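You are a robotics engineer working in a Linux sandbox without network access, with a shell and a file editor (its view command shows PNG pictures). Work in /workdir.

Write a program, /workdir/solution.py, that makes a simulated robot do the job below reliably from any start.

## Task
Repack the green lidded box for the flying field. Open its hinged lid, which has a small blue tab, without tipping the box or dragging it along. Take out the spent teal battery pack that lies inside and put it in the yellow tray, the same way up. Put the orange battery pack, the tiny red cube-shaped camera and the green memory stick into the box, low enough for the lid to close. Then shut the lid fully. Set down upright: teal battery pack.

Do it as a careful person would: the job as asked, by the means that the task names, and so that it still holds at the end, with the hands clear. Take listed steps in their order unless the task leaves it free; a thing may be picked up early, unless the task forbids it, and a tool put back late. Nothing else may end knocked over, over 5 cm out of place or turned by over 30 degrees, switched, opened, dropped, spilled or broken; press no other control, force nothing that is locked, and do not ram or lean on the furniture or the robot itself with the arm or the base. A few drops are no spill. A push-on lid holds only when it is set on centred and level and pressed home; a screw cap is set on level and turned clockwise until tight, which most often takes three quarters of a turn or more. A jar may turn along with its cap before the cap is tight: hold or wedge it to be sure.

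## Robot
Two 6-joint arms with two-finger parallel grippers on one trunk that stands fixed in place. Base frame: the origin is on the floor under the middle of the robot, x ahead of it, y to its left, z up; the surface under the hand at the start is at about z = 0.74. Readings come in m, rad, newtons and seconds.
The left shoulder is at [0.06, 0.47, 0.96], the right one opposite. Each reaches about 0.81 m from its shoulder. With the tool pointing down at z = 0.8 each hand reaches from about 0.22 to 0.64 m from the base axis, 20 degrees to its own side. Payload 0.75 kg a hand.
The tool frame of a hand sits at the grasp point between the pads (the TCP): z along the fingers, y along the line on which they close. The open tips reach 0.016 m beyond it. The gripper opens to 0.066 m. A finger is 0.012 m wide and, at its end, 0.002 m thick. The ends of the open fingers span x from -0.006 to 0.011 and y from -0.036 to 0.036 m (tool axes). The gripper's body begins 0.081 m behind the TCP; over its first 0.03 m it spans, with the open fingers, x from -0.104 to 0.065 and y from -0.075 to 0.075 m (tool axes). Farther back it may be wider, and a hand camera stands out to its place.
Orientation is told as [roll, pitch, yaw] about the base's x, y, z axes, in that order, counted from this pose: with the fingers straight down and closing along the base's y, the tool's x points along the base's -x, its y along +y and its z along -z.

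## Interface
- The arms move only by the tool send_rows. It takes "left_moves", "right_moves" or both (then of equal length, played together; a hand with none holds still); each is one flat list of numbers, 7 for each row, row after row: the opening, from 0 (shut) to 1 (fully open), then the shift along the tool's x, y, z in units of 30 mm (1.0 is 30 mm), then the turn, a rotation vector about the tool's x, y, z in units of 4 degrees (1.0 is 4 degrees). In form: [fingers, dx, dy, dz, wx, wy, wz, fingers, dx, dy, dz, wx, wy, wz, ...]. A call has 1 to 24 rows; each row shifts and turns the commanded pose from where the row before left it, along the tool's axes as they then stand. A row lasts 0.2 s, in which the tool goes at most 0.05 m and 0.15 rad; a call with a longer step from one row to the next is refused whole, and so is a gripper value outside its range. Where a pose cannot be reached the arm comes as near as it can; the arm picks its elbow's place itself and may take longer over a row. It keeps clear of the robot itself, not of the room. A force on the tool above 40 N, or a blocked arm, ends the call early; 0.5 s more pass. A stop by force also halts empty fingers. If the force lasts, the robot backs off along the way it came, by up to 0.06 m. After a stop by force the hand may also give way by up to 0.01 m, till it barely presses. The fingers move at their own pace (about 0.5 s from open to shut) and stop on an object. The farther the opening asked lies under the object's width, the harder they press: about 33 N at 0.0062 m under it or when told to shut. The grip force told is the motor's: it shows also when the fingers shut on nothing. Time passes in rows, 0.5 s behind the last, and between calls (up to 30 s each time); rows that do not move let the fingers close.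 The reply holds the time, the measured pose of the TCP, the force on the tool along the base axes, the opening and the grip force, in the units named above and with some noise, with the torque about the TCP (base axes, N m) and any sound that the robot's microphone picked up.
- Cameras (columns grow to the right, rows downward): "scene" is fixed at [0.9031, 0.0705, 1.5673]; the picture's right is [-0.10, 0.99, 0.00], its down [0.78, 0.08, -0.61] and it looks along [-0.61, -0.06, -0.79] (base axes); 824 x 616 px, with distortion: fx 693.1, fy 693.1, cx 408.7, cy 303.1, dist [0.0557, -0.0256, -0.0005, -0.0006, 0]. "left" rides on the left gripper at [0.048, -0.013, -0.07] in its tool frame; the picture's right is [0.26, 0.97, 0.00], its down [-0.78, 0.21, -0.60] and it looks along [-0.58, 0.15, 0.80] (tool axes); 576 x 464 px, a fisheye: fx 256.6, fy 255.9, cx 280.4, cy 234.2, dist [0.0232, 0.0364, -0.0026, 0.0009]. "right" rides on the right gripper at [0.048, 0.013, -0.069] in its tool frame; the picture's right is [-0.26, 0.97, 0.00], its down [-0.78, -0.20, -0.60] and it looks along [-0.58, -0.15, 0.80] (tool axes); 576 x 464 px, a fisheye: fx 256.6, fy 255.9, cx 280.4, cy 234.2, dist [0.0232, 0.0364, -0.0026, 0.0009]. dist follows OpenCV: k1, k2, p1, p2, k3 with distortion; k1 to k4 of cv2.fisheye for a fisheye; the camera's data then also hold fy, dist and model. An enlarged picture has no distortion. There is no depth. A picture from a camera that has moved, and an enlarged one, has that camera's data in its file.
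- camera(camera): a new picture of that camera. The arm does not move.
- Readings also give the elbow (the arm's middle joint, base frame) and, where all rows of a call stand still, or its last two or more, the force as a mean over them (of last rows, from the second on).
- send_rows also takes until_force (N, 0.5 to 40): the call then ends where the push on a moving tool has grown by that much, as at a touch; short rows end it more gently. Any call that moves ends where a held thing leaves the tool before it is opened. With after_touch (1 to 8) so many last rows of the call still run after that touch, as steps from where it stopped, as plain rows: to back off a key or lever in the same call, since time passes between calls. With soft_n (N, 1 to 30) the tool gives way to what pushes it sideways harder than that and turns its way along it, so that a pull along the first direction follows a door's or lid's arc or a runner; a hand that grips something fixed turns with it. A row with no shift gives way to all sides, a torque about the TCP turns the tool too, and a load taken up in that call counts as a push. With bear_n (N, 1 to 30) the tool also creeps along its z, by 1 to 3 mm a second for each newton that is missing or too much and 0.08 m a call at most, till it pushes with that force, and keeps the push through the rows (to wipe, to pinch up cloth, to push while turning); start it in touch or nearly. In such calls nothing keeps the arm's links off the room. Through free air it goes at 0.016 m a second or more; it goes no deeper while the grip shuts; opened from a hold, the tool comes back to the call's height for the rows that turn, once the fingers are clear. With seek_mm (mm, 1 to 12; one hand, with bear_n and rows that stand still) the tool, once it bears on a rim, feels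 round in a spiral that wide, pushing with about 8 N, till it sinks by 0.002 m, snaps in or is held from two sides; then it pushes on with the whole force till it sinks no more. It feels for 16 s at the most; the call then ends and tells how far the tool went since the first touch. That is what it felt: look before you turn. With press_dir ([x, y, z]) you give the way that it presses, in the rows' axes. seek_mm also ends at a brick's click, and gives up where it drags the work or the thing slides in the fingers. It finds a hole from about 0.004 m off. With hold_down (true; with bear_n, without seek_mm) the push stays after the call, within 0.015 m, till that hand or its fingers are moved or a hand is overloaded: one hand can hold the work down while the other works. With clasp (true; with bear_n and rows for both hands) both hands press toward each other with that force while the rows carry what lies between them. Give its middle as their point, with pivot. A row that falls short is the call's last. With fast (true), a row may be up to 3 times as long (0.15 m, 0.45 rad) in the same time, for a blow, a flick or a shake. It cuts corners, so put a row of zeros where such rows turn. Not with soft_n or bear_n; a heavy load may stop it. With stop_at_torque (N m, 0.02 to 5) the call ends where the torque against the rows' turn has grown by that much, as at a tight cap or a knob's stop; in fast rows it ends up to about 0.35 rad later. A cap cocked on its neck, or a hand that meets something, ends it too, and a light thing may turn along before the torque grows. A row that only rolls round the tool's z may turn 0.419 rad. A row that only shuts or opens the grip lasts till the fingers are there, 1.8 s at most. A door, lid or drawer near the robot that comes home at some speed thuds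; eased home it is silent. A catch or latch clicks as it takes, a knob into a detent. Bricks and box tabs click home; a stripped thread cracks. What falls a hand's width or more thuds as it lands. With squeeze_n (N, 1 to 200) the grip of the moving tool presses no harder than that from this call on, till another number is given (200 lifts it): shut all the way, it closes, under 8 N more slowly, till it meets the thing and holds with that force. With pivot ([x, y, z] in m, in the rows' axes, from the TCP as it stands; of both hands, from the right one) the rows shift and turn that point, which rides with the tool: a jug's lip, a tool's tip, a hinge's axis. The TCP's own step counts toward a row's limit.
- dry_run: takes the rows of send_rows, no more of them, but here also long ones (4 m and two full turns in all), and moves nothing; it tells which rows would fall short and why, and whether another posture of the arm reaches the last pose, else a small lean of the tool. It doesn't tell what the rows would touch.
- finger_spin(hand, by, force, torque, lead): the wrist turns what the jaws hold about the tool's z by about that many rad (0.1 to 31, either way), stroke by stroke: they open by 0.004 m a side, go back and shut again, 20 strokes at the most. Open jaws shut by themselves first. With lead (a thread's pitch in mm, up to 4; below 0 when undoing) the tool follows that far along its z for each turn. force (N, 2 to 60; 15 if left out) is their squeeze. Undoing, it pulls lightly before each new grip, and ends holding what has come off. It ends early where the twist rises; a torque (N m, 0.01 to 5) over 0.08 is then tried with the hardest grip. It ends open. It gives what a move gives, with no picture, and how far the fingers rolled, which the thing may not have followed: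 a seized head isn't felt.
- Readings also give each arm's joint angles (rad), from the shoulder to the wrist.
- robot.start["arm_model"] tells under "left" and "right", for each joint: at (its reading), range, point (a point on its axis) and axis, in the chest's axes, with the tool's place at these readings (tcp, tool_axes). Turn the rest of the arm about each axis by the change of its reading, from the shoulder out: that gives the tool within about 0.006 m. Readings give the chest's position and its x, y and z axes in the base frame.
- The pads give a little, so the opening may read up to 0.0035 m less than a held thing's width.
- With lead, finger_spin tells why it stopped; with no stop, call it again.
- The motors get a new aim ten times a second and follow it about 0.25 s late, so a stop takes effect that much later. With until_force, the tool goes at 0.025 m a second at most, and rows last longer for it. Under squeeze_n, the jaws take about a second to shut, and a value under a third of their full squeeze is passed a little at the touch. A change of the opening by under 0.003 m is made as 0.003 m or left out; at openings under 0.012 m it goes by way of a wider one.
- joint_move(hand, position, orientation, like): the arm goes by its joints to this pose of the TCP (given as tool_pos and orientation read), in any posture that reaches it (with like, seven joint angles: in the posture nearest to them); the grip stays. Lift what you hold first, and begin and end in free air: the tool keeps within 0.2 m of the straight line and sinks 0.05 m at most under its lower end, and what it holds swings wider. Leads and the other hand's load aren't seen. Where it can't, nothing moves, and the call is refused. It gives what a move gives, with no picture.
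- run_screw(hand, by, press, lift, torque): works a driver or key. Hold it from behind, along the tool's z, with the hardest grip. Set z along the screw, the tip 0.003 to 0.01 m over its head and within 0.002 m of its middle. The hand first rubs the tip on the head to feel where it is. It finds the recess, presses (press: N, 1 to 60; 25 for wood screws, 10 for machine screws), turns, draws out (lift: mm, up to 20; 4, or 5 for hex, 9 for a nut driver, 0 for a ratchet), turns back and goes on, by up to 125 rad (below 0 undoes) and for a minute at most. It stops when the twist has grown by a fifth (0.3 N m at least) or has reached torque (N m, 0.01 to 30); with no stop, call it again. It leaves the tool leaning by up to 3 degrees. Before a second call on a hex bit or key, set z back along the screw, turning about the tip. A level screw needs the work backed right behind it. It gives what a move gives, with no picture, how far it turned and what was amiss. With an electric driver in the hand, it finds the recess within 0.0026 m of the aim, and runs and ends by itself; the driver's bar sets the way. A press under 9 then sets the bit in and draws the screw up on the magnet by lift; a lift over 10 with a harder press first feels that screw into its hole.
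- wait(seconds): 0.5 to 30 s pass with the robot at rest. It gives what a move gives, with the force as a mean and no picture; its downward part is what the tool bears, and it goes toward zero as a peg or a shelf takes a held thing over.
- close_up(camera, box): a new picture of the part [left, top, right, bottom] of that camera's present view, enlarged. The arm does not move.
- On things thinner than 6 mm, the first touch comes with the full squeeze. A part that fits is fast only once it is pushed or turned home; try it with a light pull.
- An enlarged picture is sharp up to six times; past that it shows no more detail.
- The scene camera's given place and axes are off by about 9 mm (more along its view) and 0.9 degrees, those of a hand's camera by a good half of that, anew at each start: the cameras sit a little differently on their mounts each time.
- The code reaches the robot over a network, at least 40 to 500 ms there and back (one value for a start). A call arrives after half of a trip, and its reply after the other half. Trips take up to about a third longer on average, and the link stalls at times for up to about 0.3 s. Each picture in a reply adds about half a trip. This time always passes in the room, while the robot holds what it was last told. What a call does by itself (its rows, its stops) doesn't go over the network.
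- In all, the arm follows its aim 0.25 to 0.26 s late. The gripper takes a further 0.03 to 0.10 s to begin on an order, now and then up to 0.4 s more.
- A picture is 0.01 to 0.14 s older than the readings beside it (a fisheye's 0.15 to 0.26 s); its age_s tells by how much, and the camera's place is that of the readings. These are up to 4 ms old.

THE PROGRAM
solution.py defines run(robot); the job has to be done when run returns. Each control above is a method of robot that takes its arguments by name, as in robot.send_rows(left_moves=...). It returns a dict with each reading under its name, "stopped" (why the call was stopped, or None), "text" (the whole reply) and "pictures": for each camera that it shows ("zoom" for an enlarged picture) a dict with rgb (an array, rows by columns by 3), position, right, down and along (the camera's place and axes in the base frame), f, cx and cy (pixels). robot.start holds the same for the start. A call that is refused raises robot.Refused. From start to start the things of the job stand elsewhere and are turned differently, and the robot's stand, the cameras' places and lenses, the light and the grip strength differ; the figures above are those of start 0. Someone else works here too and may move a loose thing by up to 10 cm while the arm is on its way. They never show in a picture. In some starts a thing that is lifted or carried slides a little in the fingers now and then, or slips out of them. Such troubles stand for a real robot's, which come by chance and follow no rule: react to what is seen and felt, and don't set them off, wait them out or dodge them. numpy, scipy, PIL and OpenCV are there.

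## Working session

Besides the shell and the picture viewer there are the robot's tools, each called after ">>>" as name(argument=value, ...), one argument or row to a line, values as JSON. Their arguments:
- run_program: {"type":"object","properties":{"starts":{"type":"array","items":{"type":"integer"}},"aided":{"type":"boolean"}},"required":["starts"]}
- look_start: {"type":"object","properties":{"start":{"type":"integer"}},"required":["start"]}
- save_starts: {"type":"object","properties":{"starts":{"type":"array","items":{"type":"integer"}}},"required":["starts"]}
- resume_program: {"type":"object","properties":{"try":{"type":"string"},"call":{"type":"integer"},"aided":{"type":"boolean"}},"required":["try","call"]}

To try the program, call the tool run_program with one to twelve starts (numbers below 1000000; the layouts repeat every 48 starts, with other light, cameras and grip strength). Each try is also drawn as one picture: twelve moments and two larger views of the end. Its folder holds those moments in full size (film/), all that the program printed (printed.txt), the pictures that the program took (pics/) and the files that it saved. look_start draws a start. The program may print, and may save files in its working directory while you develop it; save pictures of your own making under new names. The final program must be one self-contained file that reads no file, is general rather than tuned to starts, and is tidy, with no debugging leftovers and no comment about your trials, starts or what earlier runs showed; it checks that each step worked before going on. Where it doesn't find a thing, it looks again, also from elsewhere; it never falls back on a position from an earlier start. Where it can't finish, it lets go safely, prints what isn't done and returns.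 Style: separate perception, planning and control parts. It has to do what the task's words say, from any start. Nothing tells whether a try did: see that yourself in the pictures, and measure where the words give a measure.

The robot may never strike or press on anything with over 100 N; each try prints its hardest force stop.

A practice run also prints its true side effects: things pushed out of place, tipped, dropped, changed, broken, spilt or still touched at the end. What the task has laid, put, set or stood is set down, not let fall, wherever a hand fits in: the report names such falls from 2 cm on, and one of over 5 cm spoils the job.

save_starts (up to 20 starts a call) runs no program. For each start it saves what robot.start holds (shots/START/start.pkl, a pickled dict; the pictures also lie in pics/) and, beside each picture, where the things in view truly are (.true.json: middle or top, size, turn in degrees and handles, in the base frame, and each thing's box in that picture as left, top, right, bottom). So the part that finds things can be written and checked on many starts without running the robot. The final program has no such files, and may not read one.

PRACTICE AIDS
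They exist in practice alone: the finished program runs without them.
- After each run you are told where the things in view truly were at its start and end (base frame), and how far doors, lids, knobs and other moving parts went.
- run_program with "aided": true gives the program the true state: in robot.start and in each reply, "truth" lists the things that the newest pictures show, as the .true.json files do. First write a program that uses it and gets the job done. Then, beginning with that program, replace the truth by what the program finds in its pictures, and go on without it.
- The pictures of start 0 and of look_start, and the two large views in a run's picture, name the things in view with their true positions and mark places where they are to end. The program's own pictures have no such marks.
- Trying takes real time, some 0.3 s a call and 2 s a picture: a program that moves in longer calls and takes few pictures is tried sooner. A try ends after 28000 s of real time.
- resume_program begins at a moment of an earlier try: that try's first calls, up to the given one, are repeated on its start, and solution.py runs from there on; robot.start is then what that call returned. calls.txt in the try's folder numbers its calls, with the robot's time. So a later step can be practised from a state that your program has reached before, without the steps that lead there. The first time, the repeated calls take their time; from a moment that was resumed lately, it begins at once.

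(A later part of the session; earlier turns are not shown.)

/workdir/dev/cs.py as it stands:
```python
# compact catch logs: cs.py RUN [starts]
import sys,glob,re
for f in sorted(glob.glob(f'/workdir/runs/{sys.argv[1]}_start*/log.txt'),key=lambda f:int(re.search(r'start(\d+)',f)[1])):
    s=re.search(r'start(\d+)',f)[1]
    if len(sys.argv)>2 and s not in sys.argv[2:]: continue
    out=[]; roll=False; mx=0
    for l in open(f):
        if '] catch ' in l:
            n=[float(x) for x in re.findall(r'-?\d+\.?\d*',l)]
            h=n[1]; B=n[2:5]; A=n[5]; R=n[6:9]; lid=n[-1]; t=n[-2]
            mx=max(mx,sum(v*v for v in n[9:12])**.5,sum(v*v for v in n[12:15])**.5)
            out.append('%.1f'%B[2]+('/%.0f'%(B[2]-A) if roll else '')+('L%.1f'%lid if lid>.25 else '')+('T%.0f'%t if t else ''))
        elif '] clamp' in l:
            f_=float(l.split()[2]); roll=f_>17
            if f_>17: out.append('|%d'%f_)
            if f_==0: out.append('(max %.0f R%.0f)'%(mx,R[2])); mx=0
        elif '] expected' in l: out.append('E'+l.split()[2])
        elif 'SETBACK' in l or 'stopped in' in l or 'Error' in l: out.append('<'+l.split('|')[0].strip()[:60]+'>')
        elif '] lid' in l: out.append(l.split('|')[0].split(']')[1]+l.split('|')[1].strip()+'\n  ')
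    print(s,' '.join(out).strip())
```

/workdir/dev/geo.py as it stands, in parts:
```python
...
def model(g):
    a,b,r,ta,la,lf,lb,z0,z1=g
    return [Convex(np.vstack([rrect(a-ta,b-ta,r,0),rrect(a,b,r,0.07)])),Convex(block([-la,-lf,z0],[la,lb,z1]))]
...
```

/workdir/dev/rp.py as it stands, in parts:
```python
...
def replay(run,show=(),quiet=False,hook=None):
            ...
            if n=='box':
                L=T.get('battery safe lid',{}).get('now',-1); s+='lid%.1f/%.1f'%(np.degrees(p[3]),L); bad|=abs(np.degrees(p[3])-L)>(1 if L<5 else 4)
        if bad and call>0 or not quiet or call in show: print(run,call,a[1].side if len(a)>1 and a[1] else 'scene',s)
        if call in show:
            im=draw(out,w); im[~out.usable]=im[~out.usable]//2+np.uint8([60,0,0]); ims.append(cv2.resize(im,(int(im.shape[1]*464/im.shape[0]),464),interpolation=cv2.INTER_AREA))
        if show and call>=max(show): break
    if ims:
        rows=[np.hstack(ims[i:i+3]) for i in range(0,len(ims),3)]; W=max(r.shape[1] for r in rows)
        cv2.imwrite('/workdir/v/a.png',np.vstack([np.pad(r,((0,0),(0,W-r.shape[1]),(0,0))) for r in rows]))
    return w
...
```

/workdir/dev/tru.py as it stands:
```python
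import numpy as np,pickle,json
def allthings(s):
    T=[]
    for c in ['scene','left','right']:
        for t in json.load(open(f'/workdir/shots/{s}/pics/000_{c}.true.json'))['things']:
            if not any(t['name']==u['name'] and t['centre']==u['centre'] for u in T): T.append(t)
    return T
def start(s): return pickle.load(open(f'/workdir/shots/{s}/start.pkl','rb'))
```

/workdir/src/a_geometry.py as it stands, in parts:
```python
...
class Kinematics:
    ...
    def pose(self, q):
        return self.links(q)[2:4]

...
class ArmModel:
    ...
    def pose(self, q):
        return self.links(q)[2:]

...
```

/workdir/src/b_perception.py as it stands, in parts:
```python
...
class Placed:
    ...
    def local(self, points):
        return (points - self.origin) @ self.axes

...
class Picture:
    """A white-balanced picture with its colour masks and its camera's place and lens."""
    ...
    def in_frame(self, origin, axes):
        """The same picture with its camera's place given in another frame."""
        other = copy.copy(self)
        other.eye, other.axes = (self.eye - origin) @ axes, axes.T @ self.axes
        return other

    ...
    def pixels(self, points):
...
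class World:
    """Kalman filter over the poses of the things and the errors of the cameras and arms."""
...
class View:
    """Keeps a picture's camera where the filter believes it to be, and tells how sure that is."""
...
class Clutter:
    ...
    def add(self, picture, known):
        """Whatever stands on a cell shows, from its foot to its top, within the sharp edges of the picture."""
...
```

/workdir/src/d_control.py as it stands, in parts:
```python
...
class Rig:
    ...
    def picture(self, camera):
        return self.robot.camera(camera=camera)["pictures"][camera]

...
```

>>> run_program(
  starts=[1,2,6,8,17,24,25,28,37,44,16,39],
  aided=true,
)

```text
start 1: the program ran to its end; ended at 138 s after 99 calls; force stops 0; side effects: none; picture: runs/033_start1/film.png
truly, at the start (base frame, m): battery safe lid middle [0.46, 0.087, 0.813], turned to -0.0 degrees (shut 0.0, open 115.0); yellow reject tray middle [0.386, -0.188, 0.75], turned 122.0 degrees; battery pack middle [0.288, 0.023, 0.759], turned -96.0 degrees; battery safe middle [0.46, 0.088, 0.775], turned 0.0 degrees; mini camera middle [0.286, 0.145, 0.749], turned -13.0 degrees; memory stick middle [0.241, 0.275, 0.744], turned 145.0 degrees; capacitor middle [0.279, 0.332, 0.751], turned 45.0 degrees; paper cup middle [0.401, 0.395, 0.786], turned 133.0 degrees
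truly, at the end (base frame, m): battery safe lid middle [0.459, 0.078, 0.813], turned to -0.0 degrees (shut 0.0, open 115.0); yellow reject tray middle [0.386, -0.188, 0.75], turned 122.0 degrees; battery pack middle [0.288, 0.023, 0.759], turned -96.0 degrees; battery safe middle [0.459, 0.079, 0.775], turned 0.0 degrees; mini camera middle [0.286, 0.145, 0.749], turned -13.0 degrees; memory stick middle [0.241, 0.275, 0.744], turned 145.0 degrees; capacitor middle [0.279, 0.332, 0.751], turned 45.0 degrees; paper cup middle [0.401, 0.395, 0.786], turned 133.0 degrees; capacitor middle [0.337, 0.453, 0.751], turned 96.0 degrees; half-built quadcopter middle [0.563, 0.484, 0.758], turned 63.0 degrees; speed controller middle [0.444, 0.618, 0.743], turned 31.0 degrees
truly, parts that move: battery safe lid turns from 0 (shut) to 115 (open) degrees: -0 at the start, -0 to 0.4 on the way, -0 at the end

start 2: the program ran to its end; ended at 121 s after 98 calls; force stops 0; side effects: none; picture: runs/033_start2/film.png
truly, at the start (base frame, m): battery safe lid middle [0.51, 0.01, 0.813], turned to -0.0 degrees (shut 0.0, open 115.0); yellow reject tray middle [0.327, -0.278, 0.75], turned -40.0 degrees; battery pack middle [0.344, -0.017, 0.759], turned 84.0 degrees; battery safe middle [0.51, 0.011, 0.775], turned 0.0 degrees; mini camera middle [0.287, 0.193, 0.749], turned 115.0 degrees; memory stick middle [0.302, 0.078, 0.744], turned -24.0 degrees; capacitor middle [0.329, 0.232, 0.751], turned 45.0 degrees; paper cup middle [0.451, 0.295, 0.786], turned 133.0 degrees; capacitor middle [0.387, 0.353, 0.751], turned 96.0 degrees
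truly, at the end (base frame, m): battery safe lid middle [0.51, 0.01, 0.813], turned to -0.0 degrees (shut 0.0, open 115.0); yellow reject tray middle [0.327, -0.278, 0.75], turned -40.0 degrees; battery pack middle [0.344, -0.017, 0.759], turned 84.0 degrees; battery safe middle [0.51, 0.011, 0.775], turned -1.0 degrees; mini camera middle [0.287, 0.193, 0.749], turned 115.0 degrees; memory stick middle [0.302, 0.078, 0.744], turned -24.0 degrees; paper cup middle [0.451, 0.295, 0.786], turned 133.0 degrees; capacitor middle [0.329, 0.232, 0.751], turned 45.0 degrees; wire reel middle [0.718, 0.189, 0.753], turned -49.0 degrees; capacitor middle [0.387, 0.353, 0.751], turned 96.0 degrees; half-built quadcopter middle [0.613, 0.384, 0.758], turned 63.0 degrees; speed controller middle [0.494, 0.518, 0.743], turned 31.0 degrees
truly, parts that move: battery safe lid turns from 0 (shut) to 115 (open) degrees: -0 at the start, -0 to -0 on the way, -0 at the end

start 6: the program ran to its end; ended at 128 s after 113 calls; force stops 0; side effects: none; picture: runs/033_start6/film.png
truly, at the start (base frame, m): battery safe lid middle [0.495, -0.001, 0.813], turned to -0.0 degrees (shut 0.0, open 115.0); yellow reject tray middle [0.342, -0.204, 0.75], turned 154.0 degrees; battery pack middle [0.28, -0.07, 0.759], turned 92.0 degrees; battery safe middle [0.495, 0.0, 0.775], turned 0.0 degrees; mini camera middle [0.344, 0.134, 0.749], turned -88.0 degrees; memory stick middle [0.33, -0.014, 0.744], turned 92.0 degrees; capacitor middle [0.279, 0.332, 0.751], turned 45.0 degrees; paper cup middle [0.401, 0.395, 0.786], turned 133.0 degrees
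truly, at the end (base frame, m): battery safe lid middle [0.495, -0.005, 0.813], turned to -0.0 degrees (shut 0.0, open 115.0); yellow reject tray middle [0.342, -0.204, 0.75], turned 154.0 degrees; battery pack middle [0.28, -0.07, 0.759], turned 92.0 degrees; battery safe middle [0.495, -0.005, 0.775], turned -1.0 degrees; mini camera middle [0.344, 0.134, 0.749], turned -88.0 degrees; memory stick middle [0.33, -0.014, 0.744], turned 92.0 degrees; wire reel middle [0.703, 0.179, 0.753], turned -49.0 degrees; capacitor middle [0.279, 0.332, 0.751], turned 45.0 degrees; paper cup middle [0.401, 0.395, 0.786], turned 133.0 degrees; half-built quadcopter middle [0.563, 0.484, 0.758], turned 63.0 degrees
truly, parts that move: battery safe lid turns from 0 (shut) to 115 (open) degrees: -0 at the start, -0 to -0 on the way, -0 at the end

start 8: the program ran to its end; ended at 137 s after 100 calls; force stops 0; side effects: none; picture: runs/033_start8/film.png
truly, at the start (base frame, m): battery safe lid middle [0.543, -0.051, 0.813], turned to -0.0 degrees (shut 0.0, open 115.0); yellow reject tray middle [0.495, -0.272, 0.75], turned -108.0 degrees; battery pack middle [0.336, -0.097, 0.759], turned -51.0 degrees; battery safe middle [0.543, -0.05, 0.775], turned 0.0 degrees; mini camera middle [0.325, 0.044, 0.749], turned -21.0 degrees; memory stick middle [0.251, 0.02, 0.744], turned -55.0 degrees; capacitor middle [0.279, 0.282, 0.751], turned 45.0 degrees; paper cup middle [0.401, 0.345, 0.786], turned 133.0 degrees
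truly, at the end (base frame, m): battery safe lid middle [0.543, -0.051, 0.813], turned to -0.0 degrees (shut 0.0, open 115.0); yellow reject tray middle [0.495, -0.272, 0.75], turned -108.0 degrees; battery pack middle [0.336, -0.097, 0.759], turned -51.0 degrees; battery safe middle [0.543, -0.05, 0.775], turned -1.0 degrees; mini camera middle [0.325, 0.044, 0.749], turned -21.0 degrees; memory stick middle [0.251, 0.02, 0.744], turned -55.0 degrees; wire reel middle [0.751, 0.129, 0.753], turned -49.0 degrees; paper cup middle [0.401, 0.345, 0.786], turned 133.0 degrees; capacitor middle [0.279, 0.282, 0.751], turned 45.0 degrees; half-built quadcopter middle [0.563, 0.434, 0.758], turned 63.0 degrees; capacitor middle [0.337, 0.403, 0.751], turned 96.0 degrees
truly, parts that move: battery safe lid turns from 0 (shut) to 115 (open) degrees: -0 at the start, -0 to -0 on the way, -0 at the end

start 17: the program ran to its end; ended at 95 s after 73 calls; force stops 0; side effects: none; picture: runs/033_start17/film.png
truly, at the start (base frame, m): battery safe lid middle [0.606, -0.051, 0.813], turned to -0.0 degrees (shut 0.0, open 115.0); yellow reject tray middle [0.325, -0.197, 0.75], turned -101.0 degrees; battery pack middle [0.482, -0.185, 0.759], turned -74.0 degrees; battery safe middle [0.606, -0.05, 0.775], turned 0.0 degrees; mini camera middle [0.326, -0.02, 0.749], turned -72.0 degrees; memory stick middle [0.41, 0.048, 0.744], turned -144.0 degrees; power lead middle [0.339, 0.612, 0.744], turned -82.0 degrees; speed controller middle [0.444, 0.568, 0.743], turned 31.0 degrees; power lead middle [0.584, 0.65, 0.744], turned -26.0 degrees; capacitor middle [0.337, 0.403, 0.751], turned 96.0 degrees; paper cup middle [0.401, 0.345,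 0.786], turned 133.0 degrees
truly, at the end (base frame, m): battery safe lid middle [0.605, -0.051, 0.817], turned to 2.6 degrees (shut 0.0, open 115.0); battery pack middle [0.605, -0.05, 0.766], turned 0.0 degrees; yellow reject tray middle [0.325, -0.197, 0.75], turned -101.0 degrees; battery pack middle [0.482, -0.185, 0.759], turned -74.0 degrees; battery safe middle [0.605, -0.05, 0.775], turned 0.0 degrees; mini camera middle [0.326, -0.02, 0.749], turned -72.0 degrees; memory stick middle [0.41, 0.048, 0.744], turned -144.0 degrees; wire reel middle [0.814, 0.129, 0.753], turned -49.0 degrees; paper cup middle [0.401, 0.345, 0.786], turned 133.0 degrees; capacitor middle [0.279, 0.282, 0.751], turned 45.0 degrees; half-built quadcopter middle [0.563, 0.434, 0.758], turned 63.0 degrees; capacitor middle [0.337, 0.403, 0.751], turned 96.0 degrees
truly, parts that move: battery safe lid turns from 0 (shut) to 115 (open) degrees: -0 at the start, -0 to 2.6 on the way, 2.6 at the end

start 24: the program ran to its end; ended at 86 s after 68 calls; force stops 0; side effects: none; picture: runs/033_start24/film.png
truly, at the start (base frame, m): battery safe lid middle [0.581, -0.101, 0.813], turned to -0.0 degrees (shut 0.0, open 115.0); yellow reject tray middle [0.355, -0.307, 0.75], turned -87.0 degrees; battery pack middle [0.405, -0.176, 0.759], turned 55.0 degrees; battery safe middle [0.581, -0.1, 0.775], turned 0.0 degrees; mini camera middle [0.32, 0.155, 0.749], turned 174.0 degrees; memory stick middle [0.517, 0.009, 0.744], turned 6.0 degrees; capacitor middle [0.229, 0.232, 0.751], turned 45.0 degrees; paper cup middle [0.351, 0.295, 0.786], turned 133.0 degrees; capacitor middle [0.287, 0.353, 0.751], turned 96.0 degrees
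truly, at the end (base frame, m): battery safe lid middle [0.581, -0.102, 0.817], turned to 2.6 degrees (shut 0.0, open 115.0); battery pack middle [0.581, -0.101, 0.766], turned 0.0 degrees; yellow reject tray middle [0.355, -0.307, 0.75], turned -87.0 degrees; battery pack middle [0.405, -0.176, 0.759], turned 55.0 degrees; battery safe middle [0.581, -0.101, 0.775], turned 0.0 degrees; mini camera middle [0.32, 0.155, 0.749], turned 174.0 degrees; memory stick middle [0.517, 0.009, 0.744], turned 6.0 degrees; wire reel middle [0.79, 0.079, 0.753], turned -49.0 degrees; paper cup middle [0.351, 0.295, 0.786], turned 133.0 degrees; half-built quadcopter middle [0.513, 0.384, 0.758], turned 63.0 degrees; capacitor middle [0.229, 0.232, 0.751], turned 45.0 degrees; capacitor middle [0.287, 0.353, 0.751], turned 96.0 degrees
truly, parts that move: battery safe lid turns from 0 (shut) to 115 (open) degrees: -0 at the start, -0 to 3.4 on the way, 2.6 at the end

start 25: the program ran to its end; ended at 136 s after 83 calls; force stops 1, the hardest at 40 N; side effects: none; picture: runs/033_start25/film.png
truly, at the start (base frame, m): battery safe lid middle [0.596, -0.051, 0.813], turned to -0.0 degrees (shut 0.0, open 115.0); yellow reject tray middle [0.539, -0.274, 0.75], turned 159.0 degrees; battery pack middle [0.443, -0.15, 0.759], turned 93.0 degrees; battery safe middle [0.596, -0.05, 0.775], turned 0.0 degrees; mini camera middle [0.282, 0.137, 0.749], turned -161.0 degrees; memory stick middle [0.294, -0.07, 0.744], turned 20.0 degrees; capacitor middle [0.279, 0.282, 0.751], turned 45.0 degrees; paper cup middle [0.401, 0.345, 0.786], turned 133.0 degrees
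truly, at the end (base frame, m): battery safe lid middle [0.596, -0.053, 0.813], turned to -0.0 degrees (shut 0.0, open 115.0); yellow reject tray middle [0.539, -0.274, 0.75], turned 159.0 degrees; battery pack middle [0.443, -0.15, 0.759], turned 93.0 degrees; battery safe middle [0.596, -0.052, 0.775], turned 0.0 degrees; mini camera middle [0.282, 0.137, 0.749], turned -161.0 degrees; memory stick middle [0.294, -0.07, 0.744], turned 20.0 degrees; paper cup middle [0.401, 0.345, 0.786], turned 133.0 degrees; capacitor middle [0.279, 0.282, 0.751], turned 45.0 degrees; half-built quadcopter middle [0.563, 0.434, 0.758], turned 63.0 degrees; capacitor middle [0.337, 0.403, 0.751], turned 96.0 degrees
truly, parts that move: battery safe lid turns from 0 (shut) to 115 (open) degrees: -0 at the start, -0 to 0.1 on the way, -0 at the end

start 28: the program ran to its end; ended at 112 s after 75 calls; force stops 2, the hardest at 40 N; side effects: none; picture: runs/033_start28/film.png
truly, at the start (base frame, m): battery safe lid middle [0.593, -0.101, 0.813], turned to -0.0 degrees (shut 0.0, open 115.0); yellow reject tray middle [0.528, -0.304, 0.75], turned 152.0 degrees; battery pack middle [0.3, -0.068, 0.759], turned -165.0 degrees; battery safe middle [0.593, -0.1, 0.775], turned 0.0 degrees; mini camera middle [0.284, 0.098, 0.749], turned -72.0 degrees; memory stick middle [0.301, 0.014, 0.744], turned 158.0 degrees; capacitor middle [0.229, 0.232, 0.751], turned 45.0 degrees; paper cup middle [0.351, 0.295, 0.786], turned 133.0 degrees; capacitor middle [0.287, 0.353, 0.751], turned 96.0 degrees
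truly, at the end (base frame, m): battery safe lid middle [0.593, -0.105, 0.813], turned to -0.0 degrees (shut 0.0, open 115.0); yellow reject tray middle [0.528, -0.304, 0.75], turned 152.0 degrees; battery pack middle [0.3, -0.068, 0.759], turned -165.0 degrees; battery safe middle [0.593, -0.104, 0.775], turned 1.0 degrees; mini camera middle [0.284, 0.098, 0.749], turned -72.0 degrees; memory stick middle [0.301, 0.014, 0.744], turned 158.0 degrees; wire reel middle [0.802, 0.079, 0.753], turned -49.0 degrees; paper cup middle [0.351, 0.295, 0.786], turned 133.0 degrees; half-built quadcopter middle [0.513, 0.384, 0.758], turned 63.0 degrees; capacitor middle [0.229, 0.232, 0.751], turned 45.0 degrees
truly, parts that move: battery safe lid turns from 0 (shut) to 115 (open) degrees: -0 at the start, -0 to -0 on the way, -0 at the end

start 37: the program ran to its end; ended at 155 s after 116 calls; force stops 1, the hardest at 40 N; side effects: none; picture: runs/033_start37/film.png
truly, at the start (base frame, m): battery safe lid middle [0.603, -0.051, 0.813], turned to -0.0 degrees (shut 0.0, open 115.0); yellow reject tray middle [0.311, -0.261, 0.75], turned 120.0 degrees; battery pack middle [0.36, -0.105, 0.759], turned -96.0 degrees; battery safe middle [0.603, -0.05, 0.775], turned 0.0 degrees; mini camera middle [0.293, 0.152, 0.749], turned 145.0 degrees; memory stick middle [0.337, 0.064, 0.744], turned -154.0 degrees; capacitor middle [0.279, 0.282, 0.751], turned 45.0 degrees; paper cup middle [0.401, 0.345, 0.786], turned 133.0 degrees
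truly, at the end (base frame, m): battery safe lid middle [0.602, -0.056, 0.817], turned to 2.6 degrees (shut 0.0, open 115.0); battery pack middle [0.602, -0.055, 0.766], turned 2.0 degrees; yellow reject tray middle [0.311, -0.261, 0.75], turned 120.0 degrees; battery pack middle [0.36, -0.105, 0.759], turned -96.0 degrees; battery safe middle [0.602, -0.055, 0.775], turned 2.0 degrees; mini camera middle [0.293, 0.152, 0.749], turned 145.0 degrees; memory stick middle [0.337, 0.064, 0.744], turned -154.0 degrees; wire reel middle [0.811, 0.129, 0.753], turned -49.0 degrees; paper cup middle [0.401, 0.345, 0.786], turned 133.0 degrees; capacitor middle [0.279, 0.282, 0.751], turned 45.0 degrees; half-built quadcopter middle [0.563, 0.434, 0.758], turned 63.0 degrees; capacitor middle [0.337, 0.403, 0.751], turned 96.0 degrees
truly, parts that move: battery safe lid turns from 0 (shut) to 115 (open) degrees: -0 at the start, -0 to 3.3 on the way, 2.6 at the end

start 44: the program ran to its end; ended at 113 s after 69 calls; force stops 0; side effects: none; picture: runs/033_start44/film.png
truly, at the start (base frame, m): battery safe lid middle [0.51, -0.182, 0.813], turned to -0.0 degrees (shut 0.0, open 115.0); yellow reject tray middle [0.32, -0.348, 0.75], turned -178.0 degrees; battery pack middle [0.321, -0.205, 0.759], turned 5.0 degrees; battery safe middle [0.51, -0.181, 0.775], turned 0.0 degrees; mini camera middle [0.346, -0.055, 0.749], turned 103.0 degrees; memory stick middle [0.307, 0.004, 0.744], turned 125.0 degrees; capacitor middle [0.387, 0.353, 0.751], turned 96.0 degrees; power lead middle [0.389, 0.562, 0.744], turned -82.0 degrees; paper cup middle [0.451, 0.295, 0.786], turned 133.0 degrees
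truly, at the end (base frame, m): battery safe lid middle [0.51, -0.183, 0.817], turned to 2.6 degrees (shut 0.0, open 115.0); battery pack middle [0.51, -0.182, 0.766], turned 0.0 degrees; yellow reject tray middle [0.32, -0.348, 0.75], turned -178.0 degrees; battery pack middle [0.321, -0.205, 0.759], turned 5.0 degrees; battery safe middle [0.51, -0.182, 0.775], turned 0.0 degrees; mini camera middle [0.346, -0.055, 0.749], turned 103.0 degrees; memory stick middle [0.307, 0.004, 0.744], turned 125.0 degrees; wire reel middle [0.718, -0.003, 0.753], turned -49.0 degrees; capacitor middle [0.329, 0.232, 0.751], turned 45.0 degrees; paper cup middle [0.451, 0.295, 0.786], turned 133.0 degrees
truly, parts that move: battery safe lid turns from 0 (shut) to 115 (open) degrees: -0 at the start, -0 to 2.9 on the way, 2.6 at the end

start 16: the program ran to its end; ended at 166 s after 106 calls; force stops 0; side effects: none; picture: runs/033_start16/film.png
truly, at the start (base frame, m): battery safe lid middle [0.577, -0.051, 0.813], turned to -0.0 degrees (shut 0.0, open 115.0); yellow reject tray middle [0.522, -0.268, 0.75], turned -141.0 degrees; battery pack middle [0.36, -0.212, 0.759], turned 22.0 degrees; battery safe middle [0.577, -0.05, 0.775], turned 0.0 degrees; mini camera middle [0.341, 0.061, 0.749], turned -53.0 degrees; memory stick middle [0.299, -0.094, 0.744], turned 172.0 degrees; capacitor middle [0.279, 0.282, 0.751], turned 45.0 degrees; paper cup middle [0.401, 0.345, 0.786], turned 133.0 degrees
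truly, at the end (base frame, m): battery safe lid middle [0.577, -0.048, 0.813], turned to -0.0 degrees (shut 0.0, open 115.0); yellow reject tray middle [0.522, -0.268, 0.75], turned -141.0 degrees; battery pack middle [0.36, -0.212, 0.759], turned 22.0 degrees; battery safe middle [0.577, -0.047, 0.775], turned 1.0 degrees; mini camera middle [0.341, 0.061, 0.749], turned -53.0 degrees; memory stick middle [0.299, -0.094, 0.744], turned 172.0 degrees; wire reel middle [0.785, 0.129, 0.753], turned -49.0 degrees; paper cup middle [0.401, 0.345, 0.786], turned 133.0 degrees; capacitor middle [0.279, 0.282, 0.751], turned 45.0 degrees; half-built quadcopter middle [0.563, 0.434, 0.758], turned 63.0 degrees; capacitor middle [0.337, 0.403, 0.751], turned 96.0 degrees
truly, parts that move: battery safe lid turns from 0 (shut) to 115 (open) degrees: -0 at the start, -0 to -0 on the way, -0 at the end

start 39: the program ran to its end; ended at 155 s after 111 calls; force stops 0; side effects: cup team is still touched; picture: runs/033_start39/film.png
truly, at the start (base frame, m): battery safe lid middle [0.51, 0.084, 0.813], turned to -0.0 degrees (shut 0.0, open 115.0); yellow reject tray middle [0.403, -0.134, 0.75], turned 75.0 degrees; battery pack middle [0.345, 0.057, 0.759], turned -95.0 degrees; battery safe middle [0.51, 0.085, 0.775], turned 0.0 degrees; mini camera middle [0.286, 0.254, 0.749], turned -4.0 degrees; memory stick middle [0.33, 0.18, 0.744], turned -136.0 degrees; capacitor middle [0.329, 0.282, 0.751], turned 45.0 degrees; paper cup middle [0.451, 0.345, 0.786], turned 133.0 degrees; capacitor middle [0.387, 0.403, 0.751], turned 96.0 degrees
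truly, at the end (base frame, m): battery safe lid middle [0.511, 0.087, 0.817], turned to 2.6 degrees (shut 0.0, open 115.0); battery pack middle [0.511, 0.088, 0.766], turned -1.0 degrees; yellow reject tray middle [0.403, -0.134, 0.75], turned 75.0 degrees; battery pack middle [0.345, 0.057, 0.759], turned -95.0 degrees; battery safe middle [0.511, 0.088, 0.775], turned -1.0 degrees; mini camera middle [0.286, 0.254, 0.749], turned -4.0 degrees; memory stick middle [0.33, 0.18, 0.744], turned -136.0 degrees; paper cup middle [0.449, 0.349, 0.786], turned 132.0 degrees; capacitor middle [0.329, 0.282, 0.751], turned 45.0 degrees; capacitor middle [0.387, 0.403, 0.751], turned 96.0 degrees; wire reel middle [0.718, 0.264, 0.753], turned -49.0 degrees; half-built quadcopter middle [0.613, 0.434, 0.758], turned 63.0 degrees; speed controller middle [0.494, 0.568, 0.743], turned 31.0 degrees; brushless motor middle [0.829, 0.472, 0.755], turned 92.0 degrees
truly, parts that move: battery safe lid turns from 0 (shut) to 115 (open) degrees: -0 at the start, -0 to 2.6 on the way, 2.6 at the end
```

```bash
cd /workdir && python dev/cs.py 033
```

```text
1 62.1 63.0 63.3 E63.0 64.0 64.3 64.6 64.6 64.8 66.5T1 67.8T1 68.2T1 68.5T1 69.5T2 70.7T2 72.3T2 73.5T3 |25 72.8/14T3 67.8/13T2 66.4T1 (max 22 R62) 66.4T1  lid 0.0 0.11 box [ 0. -5.  0.] y0 t0 lid -0.0
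   62.5 63.9 64.0 E64.0 64.2 64.3 64.5 64.7 64.9 64.7 65.0 65.6 65.8 |25 64.7/14 61.4/13L0.4 61.3L0.4 (max 23 R61) 60.1  lid 0.0 0.11 box [-1. -8.  0.] y0 t0 lid -0.0
2 61.1 61.3 61.3 E72.2 61.5 61.6 61.7 61.8 61.9 62.0 62.0 62.6 62.7 62.9 63.9 66.1 66.9 |25 65.4/13 59.6/12 58.6 (max 26 R60) 59.4  lid 0.0 0.11 box [0. 0. 0.] y0 t0 lid -0.0
   60.5 60.2 60.2 E71.8 60.4 60.4 60.5 60.7 60.7 60.7 60.9 61.1 61.2 63.1 64.1 65.7 66.7 |25 65.6/13 59.3/12 59.1 (max 29 R60) 60.1  lid 0.0 0.11 box [0. 0. 0.] y-1 t0 lid -0.0
6 60.5 60.1 60.5 E75.8 60.6 60.8 61.0 61.2 61.4 61.5 61.9 62.1 63.2 64.1 65.9 67.3 68.5 |25 68.4/14 62.6/12 62.1 (max 26 R59) 62.6  lid 0.0 0.11 box [ 0. -1.  0.] y0 t0 lid -0.0
   59.8 61.0 61.4 E74.2 61.7 61.9 62.1 62.5 63.0 63.4 63.6 63.7 64.3 65.4 67.0 68.6 71.1 |25 71.0/14 65.9/12 64.5 (max 32 R59) 65.1  lid 0.0 0.11 box [ 0. -5.  0.] y-1 t0 lid -0.0
8 59.3 60.2 60.5 E72.5 61.2 61.5 61.8 62.1 62.5 62.9 63.6 65.0 67.3 68.8 69.8 70.9 71.3 |25 69.8/14 63.1/12 62.9 (max 26 R59) 63.6  lid 0.0 0.11 box [0. 0. 0.] y-1 t0 lid -0.0
   60.5 60.4 59.3 E72.8 59.6 59.6 59.6 59.8 60.1 60.3 60.8 61.2 62.0 63.2 64.5 66.3 68.6 |25 67.3/14 62.3/12 60.7 (max 28 R60) 60.4  lid 0.0 0.11 box [0. 0. 0.] y-1 t0 lid -0.0
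16 60.9 60.3 60.0 E71.9 60.3 60.4 60.6 61.3 61.5 62.0 61.5 62.1 62.8 64.5 65.4 66.4 67.5 |25 66.8/14 58.4/13 56.7 (max 33 R62) 57.4  lid 0.0 0.11 box [ 0. -1.  0.] y1 t0 lid -0.0
   61.5 61.4 61.4 E73.3 59.6 59.7 60.1 60.3 61.0 61.9 62.5 62.8 63.4 64.1 64.7 66.3 66.8 |25 64.8/14 56.4/13 54.3 (max 31 R63) 54.6  lid 0.0 0.11 box [0. 2. 0.] y1 t0 lid -0.0
17 63.0 62.0 61.1 E69.9 62.1 62.3 62.5 62.7 62.8 63.2 63.7 64.0 64.3 65.0 65.4 66.1 69.1 |25 69.8/14 69.4/13 69.5/11 69.6/10 69.7/8 69.7/7 69.9/6 69.9/4L0.5 69.8/2L1.4 70.0/-0L2.6 70.1L2.6 (max 32 R57) 68.6L2.6  lid 2.6 0.11 box [-1. -1.  0.] y0 t0 lid 2.6
24 60.9 60.6 60.8 E71.1 60.9 61.2 61.3 61.5 61.6 62.1 62.6 63.0 65.6 66.4 67.6 70.1 71.1 |25 71.0/14 70.5/12 70.5/11 70.6/9 70.4/8 70.3/7 69.9/6L0.6 70.1/3L3.4 70.2/1L2.9 70.4L2.6 (max 31 R60) 70.4L2.6  lid 2.6 0.11 box [ 0. -1.  0.] y0 t0 lid 2.6
25 70.2 70.6 70.5 E70.5 70.6 70.3 |25 <[44] !! stopped in row 1 (left hand): the force on the tool > 70.6/14 <[45] SETBACK an arm was stopped at the catch>  lid 1.3 11.46 box [ 1. -1.  0.] y1 t0 lid -0.0
   65.3/14 65.7 65.8 E71.9 66.1 66.1 |25 66.9/14 58.7/13 56.6 (max 32 R64) 57.0  lid 0.0 0.11 box [ 0. -1.  0.] y0 t0 lid -0.0
28 61.6 61.6 <[36] !! stopped in row 1 (left hand): the force on the tool > 61.4 <[37] SETBACK an arm was stopped at the catch>  lid 1.3 11.46 box [ 0. -1.  0.] y0 t0 lid -0.0
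   60.2 60.3 60.6 E72.6 61.0 60.7 61.0 61.2 61.3 61.6 61.8 62.1 63.0 63.5 64.6 67.3 69.8 |25 <[74] !! stopped in row 1 (left hand): the force on the tool > 68.9/14 <[75] SETBACK an arm was stopped at the catch>  lid 1.3 11.46 box [ 0. -4.  0.] y1 t0 lid -0.0
37 60.8 60.5 59.4 E69.0 59.7 59.5 59.6 59.9 60.1 60.2 60.9 62.2 62.7 63.0 64.0 63.9 63.8 |25 <[57] !! stopped in row 1 (right hand): the force on the tool> 63.9/13 <[58] SETBACK an arm was stopped at the catch>  lid 1.3 11.46 box [ 1. -1.  0.] y1 t0 lid -0.0
   59.5/14 60.6 61.6 E67.6 62.0 62.2 61.4 61.6 61.7 63.4 63.4 63.4 63.4 63.4 63.5 63.7 65.4T1 |25 65.7/14T1 63.1/13 62.9/11 63.1/10 63.0/8 63.0/6 63.0/5 63.1/4 63.0/2L0.8 63.2/-0L3.3 63.4L2.7 (max 34 R63) 62.9L2.6  lid 2.6 0.11 box [-1. -5.  0.] y2 t0 lid 2.6
39 63.3 63.1 63.2 E72.8 63.8 64.0 64.3 64.6 64.9 65.1 |25 64.2/14 53.2/12 53.3 (max 24 R61) 54.4  lid 0.0 0.11 box [0. 0. 0.] y-1 t0 lid -0.0
   61.1 60.9 61.0 E71.4 61.2 61.5 61.5 61.6 61.1 61.2 61.3 61.9 64.7 67.2 68.6 69.8 70.2 |25 70.6/13 70.4/13 70.4/11 70.3/9 70.3/8 70.3/7 70.4/6 70.4/5L0.3 70.4/2L1.2 69.0/-0L2.6 63.9L2.6 (max 31 R59) 63.4L2.6  lid 2.6 0.11 box [1. 2. 0.] y-1 t0 lid 2.6
44 60.6 60.7 60.9 E72.5 61.2 61.3 61.4 61.7 62.0 62.2 63.6 64.6 66.5 67.7 70.1 71.2 71.1 |25 71.0/14 70.9/12 71.0/11 70.8/9 70.8/8 70.8/7 70.8/6L0.3 70.6/4L1.0 70.8/1L2.9 71.0L2.6 (max 34 R58) 71.1L2.6  lid 2.6 0.11 box [ 0. -1.  0.] y0 t0 lid 2.6
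```

```bash
cd /workdir && for s in 2 37 1; do echo == $s; grep -E "catch|clamp|expected" runs/033_start$s/log.txt | head -22 | sed -E 's/ +/ /g; s/\| F/F/; s/box \[[^]]*\] //; s/lid -0.0//' | cut -c1-130; done; cat dev/seam.py dev/fg2.py
```

```text
== 2
[34] catch 62.0 [-49.7 -83.1 61.1] 47.2 [-39.2 82.3 57.9] F [-16. -11. 6.] [-14. 12. 5.] y0 t0 
[34] clamp 8 0.0 | y0 t0 
[35] catch 62.0 [-49.5 -83.1 61.3] 47.3 [-38.5 82.5 58. ] F [ -0. -11. -1.] [ 2. 9. -2.] y0 t0 
[35] clamp 16 0.0 | y0 t0 
[36] catch 62.0 [-49.7 -82.9 61.3] 47.4 [-38.5 82.4 58.2] F [ -3. -20. -1.] [ 2. 18. -0.] y0 t0 
[37] expected 72.2 | y0 t0 
[38] catch 64.4 [-49.7 -82.8 61.5] 47.6 [-38.4 82.4 58.3] F [ 12. -14. -7.] [ 2. 18. -1.] y0 t0 
[39] catch 65.9 [-49.8 -82.8 61.6] 47.7 [-38.3 82.4 58.4] F [ 10. -13. -7.] [ 2. 17. -1.] y0 t0 
[40] catch 67.4 [-49.9 -82.9 61.7] 47.8 [-38.3 82.4 58.5] F [ 13. -12. -8.] [ 2. 18. -1.] y0 t0 
[41] catch 68.9 [-50. -82.9 61.8] 47.9 [-38.3 82.2 58.6] F [ 13. -13. -8.] [ 2. 17. -1.] y0 t0 
[42] catch 70.4 [-50.1 -82.9 61.9] 47.9 [-38.2 82.2 58.6] F [ 16. -13. -9.] [ 4. 18. -0.] y0 t0 
[43] catch 71.9 [-50.2 -82.9 62. ] 48.0 [-38.2 82.2 58.6] F [ 14. -13. -9.] [ 5. 17. -0.] y0 t0 
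[44] catch 73.4 [-50.4 -82.9 62. ] 47.9 [-38.3 82.3 58.6] F [ 18. -9. -11.] [ 6. 17. -1.] y0 t0 
[45] catch 74.89999999999999 [-52.4 -83.2 62.6] 48.0 [-38.1 82. 58.8] F [ 8. -14. -8.] [ 4. 17. -0.] y0 t0 
[46] catch 76.39999999999999 [-52.6 -83.2 62.7] 48.1 [-38.1 81.9 58.9] F [ 5. -15. -9.] [ 5. 17. 0.] y0 t0 
[47] catch 77.89999999999999 [-52.8 -83.3 62.9] 48.2 [-38.2 81.9 58.9] F [ 7. -14. -10.] [ 4. 17. -0.] y0 t0 
[48] catch 79.39999999999999 [-52.7 -83.3 63.9] 49.3 [-38.1 81.9 58.9] F [ 10. -13. -10.] [ 4. 17. -1.] y0 t0 
[49] catch 80.9 [-52.6 -83.3 66.1] 51.6 [-38.1 81.9 58.9] F [ 9. -13. -11.] [ 3. 17. -1.] y0 t0 
[50] catch 82.4 [-53.5 -83.2 66.9] 52.1 [-38.1 81.9 59. ] F [ 7. -14. -10.] [ 3. 17. -0.] y0 t0 
[50] clamp 25.0 6 | y0 t0 
[51] catch 66.9 [-51.2 -83.3 65.4] 52.3 [-38.1 81.6 59.5] F [ 3. -26. 3.] [ 2. 25. 0.] y0 t0 
[52] catch 66.9 [-52.3 -83.4 59.6] 47.4 [-38.2 81.5 59.6] F [ 12. -20. -2.] [ 2. 25. -0.] y0 t0 
== 37
[40] catch 62.0 [-49.7 -81.4 60.8] 47.0 [-38.3 83.7 58.9] F [-26. -11. 6.] [-28. 18. 4.] y0 t0 
[40] clamp 8 0.0 | y0 t0 
[41] catch 62.0 [-50. -81.6 60.5] 46.9 [-38.7 83. 58.9] F [20. -3. -4.] [14. 1. -2.] y1 t0 
[41] clamp 16 0.0 | y1 t0 
[42] catch 62.0 [-50.3 -81.5 59.4] 45.8 [-38.7 82.9 59.1] F [ 6. -15. -3.] [ 4. 14. -2.] y1 t0 
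[43] expected 69.0 | y1 t0 
[44] catch 62.4 [-50.3 -81.5 59.7] 46.1 [-38.6 82.8 59.4] F [ 10. -14. -7.] [ 5. 14. -2.] y1 t0 
[45] catch 63.9 [-50.8 -81.6 59.5] 45.8 [-38.4 82.6 59.4] F [ 25. -10. -7.] [ 5. 15. -2.] y1 t0 
[46] catch 65.4 [-50.7 -81.5 59.6] 45.8 [-38.3 82.6 59.6] F [ 17. -11. -7.] [ 4. 15. -2.] y1 t0 
[47] catch 66.9 [-50.7 -81.4 59.9] 46.2 [-38.3 82.6 59.7] F [24. -9. -9.] [ 6. 15. -3.] y1 t0 
[48] catch 68.4 [-51. -81.5 60.1] 46.3 [-38.3 82.6 59.9] F [22. -8. -9.] [ 6. 15. -2.] y1 t0 
[49] catch 69.9 [-51. -81.5 60.2] 46.4 [-38.1 82.7 60.1] F [21. -9. -9.] [ 5. 14. -3.] y1 t0 
[50] catch 71.4 [-51.6 -81.6 60.9] 46.8 [-38. 82.7 60.3] F [ -1. -17. -5.] [ 4. 15. -2.] y1 t0 
[51] catch 72.9 [-51.1 -81.5 62.2] 48.1 [-37.9 82.7 60.4] F [ -9. -19. -5.] [ 5. 14. -1.] y1 t0 
[52] catch 74.39999999999999 [-50.9 -81.6 62.7] 48.6 [-37.9 82.7 60.4] F [ 5. -14. -8.] [ 4. 15. -3.] y1 t0 
[53] catch 75.89999999999999 [-50.8 -81.6 63. ] 48.9 [-38. 82.8 60.5] F [ 25. -10. -10.] [ 5. 15. -2.] y1 t0 
[54] catch 77.39999999999999 [-50.9 -81.4 64. ] 49.8 [-38. 82.6 60.8] F [ 26. -8. -11.] [ 5. 14. -1.] y1 t0 lid 0.1
[55] catch 78.89999999999999 [-51.1 -81.6 63.9] 49.7 [-37.9 82.5 61. ] F [ 27. -8. -12.] [ 6. 14. -2.] y1 t0 lid 0.1
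[56] catch 80.4 [-51.4 -81.5 63.8] 49.5 [-37.7 82.2 61.1] F [ 14. -12. -11.] [ 6. 13. -2.] y1 t0 lid 0.1
[56] clamp 25.0 6 | y1 t0 lid 0.1
[57] catch 63.8 [-48.8 -82.2 63.9] 50.5 [-38. 82.2 61.6] F [-1. -0. -1.] [ 4. -2. -1.] y1 t0 lid 0.0
[58] SETBACK an arm was stopped at the catch | y1 t0 
== 1
[39] catch 62.0 [-53.2 -80. 62.1] 48.1 [-39.7 81.5 59.4] F [-14. -12. 5.] [-11. 8. 6.] y0 t0 
[39] clamp 8 0.0 | y0 t0 
[40] catch 62.0 [-52.7 -78.9 63. ] 49.1 [-40.7 80.9 59.1] F [-1. -7. -2.] [-8. 11. -2.] y0 t0 
[40] clamp 16 0.0 | y0 t0 
[41] catch 62.0 [-52.6 -79. 63.3] 49.5 [-39.9 80.2 59.7] F [ -5. -18. 1.] [-4. 16. -0.] y0 t0 lid 0.0
[42] expected 63.0 | y0 t0 lid 0.0
[43] catch 66.4 [-52.5 -79.2 64. ] 49.9 [-39.7 80. 59.9] F [ 16. -1. -10.] [-4. 16. -2.] y0 t0 lid 0.0
[44] catch 67.9 [-52.6 -79.4 64.3] 50.1 [-39.5 79.9 60.1] F [ 16. -3. -11.] [-3. 18. -3.] y0 t0 lid 0.0
[45] catch 69.4 [-52.7 -79.5 64.6] 50.3 [-39.4 79.9 60.4] F [ 18. -1. -12.] [-2. 16. -2.] y0 t0 lid 0.0
[46] catch 70.9 [-52.9 -79.5 64.6] 50.2 [-39.4 79.7 60.6] F [ 14. -3. -11.] [-3. 16. -2.] y0 t0 lid 0.0
[47] catch 72.4 [-53. -79.5 64.8] 50.4 [-39.3 79.6 60.7] F [ 15. -2. -12.] [-2. 16. -2.] y0 t0 lid 0.0
[48] catch 73.89999999999999 [-52.9 -79.5 66.5] 52.1 [-39.2 79.5 60.8] F [ 14. -4. -12.] [-3. 15. -2.] y0 t1 lid 0.0
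[49] catch 75.39999999999999 [-54.7 -79.9 67.8] 52.8 [-39.3 79.3 60.9] F [ 6. -9. -10.] [-2. 15. -2.] y0 t1 lid 0.0
[50] catch 76.89999999999999 [-54.7 -79.9 68.2] 53.2 [-39.2 79.1 60.8] F [ 6. -9. -11.] [-1. 15. -3.] y0 t1 lid 0.0
[51] catch 78.39999999999999 [-54.3 -80.1 68.5] 53.6 [-39.2 79.1 60.9] F [ 10. -5. -11.] [-1. 15. -1.] y0 t1 lid 0.0
[52] catch 79.9 [-54.5 -79.9 69.5] 54.6 [-39.2 79. 61. ] F [ 10. -6. -11.] [-1. 15. -1.] y0 t2 lid 0.0
[53] catch 81.4 [-54.5 -79.9 70.7] 55.9 [-39.1 79. 61.1] F [ 8. -6. -11.] [-0. 15. -2.] y0 t2 lid 0.0
[54] catch 82.9 [-54.5 -79.7 72.3] 57.5 [-39.1 78.9 61.2] F [ 7. -7. -11.] [-1. 16. -2.] y0 t2 lid 0.0
[55] catch 84.4 [-54.4 -79.7 73.5] 58.6 [-39. 78.8 61.2] F [ 7. -8. -11.] [ 0. 14. -2.] y0 t3 lid 0.0
[55] clamp 25.0 6 | y0 t3 lid 0.0
[56] catch 73.5 [-52.7 -79.3 72.8] 58.8 [-38.6 78.7 61.3] F [ 10. -16. 2.] [ 4. 22. -1.] y0 t3 lid 0.0
[57] catch 73.5 [-52.2 -80.5 67.8] 55.0 [-39.2 77.9 61.8] F [ 14. -11. -1.] [-1. 21. -0.] y0 t2 lid 0.0
import rp,sys,io,contextlib
from rp import *
out=[]
def sh(self,data,model,q,tip):
    box=self['box']; pic=View(self,Picture(data),model,q).picture.in_frame(box.origin,box.axes)
    p,t=model.pose(q); B=box.local(p+t@tip)
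    out.append((S,data,pic.eye,pic.axes,B,box.local(p),box.axes.T@t,tip))
World.seam_height=sh
for S in sys.argv[2:]:
    with contextlib.redirect_stdout(io.StringIO()): replay(f'{sys.argv[1]}_start{S}/',[],quiet=True)
pickle.dump(out,open(f'/tmp/seam{sys.argv[2]}.pkl','wb'))
import rp,sys,io,contextlib
from rp import *
L={}
oF=Fit.__init__
def fi(self,placed,*a):
    oF(self,placed,*a)
    if placed.shape.colour=='dark': L['cur']='%d/%.1f/%.0f'%(len(a[1]),self.agreement,self.strain)
Fit.__init__=fi
oo=World.observe
def observe(self,data,model=None,q=None,width=None,held=None):
    L['cur']='-'; pic=oo(self,data,model,q,width,held)
    if model: L.setdefault(model.side,[]).append(L['cur']); L[model.side+'e']=(model.errors[15:18]*1e3).round(1)
    return pic
World.observe=observe
def sh(self,*a): L.setdefault('E',[]).append(round(osh(self,*a)*1e3,1))
osh=World.seam_height; World.seam_height=sh
for S in sys.argv[2:]:
    L.clear()
    with contextlib.redirect_stdout(io.StringIO()): replay(f'{sys.argv[1]}_start{S}/',[],quiet=True)
    print(S,'R',*L['right'][:5],L['righte'],'L',*L['left'][:5],L['lefte'],L.get('E'))
```

```bash
cd /workdir && cat dev/load.py && cat > dev/seam3.py <<'EOF'
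import rp,sys,io,contextlib
from rp import *
out=[]
def sh(self,data,model,q,tip):
    box=self['box']; pic=View(self,Picture(data),model,q).picture.in_frame(box.origin,box.axes)
    p,t=model.pose(q); B=box.local(p+t@tip)
    out.append((S,data,pic.eye,pic.axes,B,box.local(p),box.axes.T@t,tip))
World.seam_height=sh
for S in sys.argv[2:]:
    with contextlib.redirect_stdout(io.StringIO()): replay(f'{sys.argv[1]}_start{S}/',[],quiet=True)
pickle.dump(out,open(f'/tmp/seam_{sys.argv[1]}_{sys.argv[2]}.pkl','wb'))
EOF
cd dev && export OMP_NUM_THREADS=1 && (python seam3.py 033 1 2 6 8 17 24 & python seam3.py 033 25 28 37 44 16 39; wait) && cat > seam4.py <<'EOF'
from load import *
D=sum([pickle.load(open(f,'rb')) for f in sorted(glob.glob('/tmp/seam_033_*.pkl'))],[])
ims=[]; seen=set()
for S,data,eye,axes,B,p,t,tip in D:
    if S in seen: continue
    seen.add(S)
    pic=Picture(data); pic.eye,pic.axes=eye,axes
    c=pic.pixels(B)[0]; x0,y0=int(c[0]-40),int(c[1]-40)
    im=cv2.resize(data['rgb'][y0:y0+64,x0:x0+80,::-1],None,fx=5,fy=5,interpolation=cv2.INTER_CUBIC)
    for P,col in [(B,(0,0,255))]+[(np.array([B[0]+dx,B[1],z]),(255,0,255)) for dx in(-.012,.012) for z in (.07,.0735)]:
        u=(pic.pixels(P)[0]-[x0,y0]+.5)*5; cv2.circle(im,(int(u[0]),int(u[1])),2,col,-1)
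    cv2.putText(im,S,(5,20),0,.7,(0,255,255),2); ims.append(im)
cv2.imwrite('/workdir/v/a.png',np.vstack([np.hstack(ims[i:i+4]) for i in range(0,12,4)]))
EOF
python seam4.py
```

```text
import pickle,time,sys,json,glob
for _f in sorted(glob.glob('/workdir/src/[a-e]_*.py')):
    exec(compile(open(_f).read(),_f,'exec'))
from tru import allthings,start
np.set_printoptions(suppress=True,linewidth=220,precision=1)
NAMES={'box':'battery safe','tray':'yellow reject tray','orange pack':'battery pack','camera':'mini camera','stick':'memory stick'}
def draw(pic,world,scale=1):
    im=np.ascontiguousarray(np.clip(pic.rgb[...,::-1]*200,0,255).astype('uint8')); im=cv2.resize(im,None,fx=scale,fy=scale,interpolation=cv2.INTER_CUBIC)
    for n in world.floors:
        for c,_ in world[n].outlines(pic.eye):
            rim=np.linspace(c,np.roll(c,-1,0),8,endpoint=False,axis=1)
            cv2.polylines(im,[np.rint(((pic.pixels(rim)+.5)*scale-.5)*8).astype(np.int32)],True,(255,0,255) if n in pic.found else (255,255,0),1,cv2.LINE_AA,3)
    return im
def errs(world,T,rel=True):
    out={}
    for n,t in NAMES.items():
        if t not in T: continue
        if n not in world: out[n]=None; continue
        p=world[n].pose; out[n]=np.r_[(p[:2]-T[t]['centre'][:2])*1e3,np.degrees(wrap(p[2]-rad(T[t]['yaw']),min(np.pi,SHAPES[n].symmetry)))]
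    return out
```

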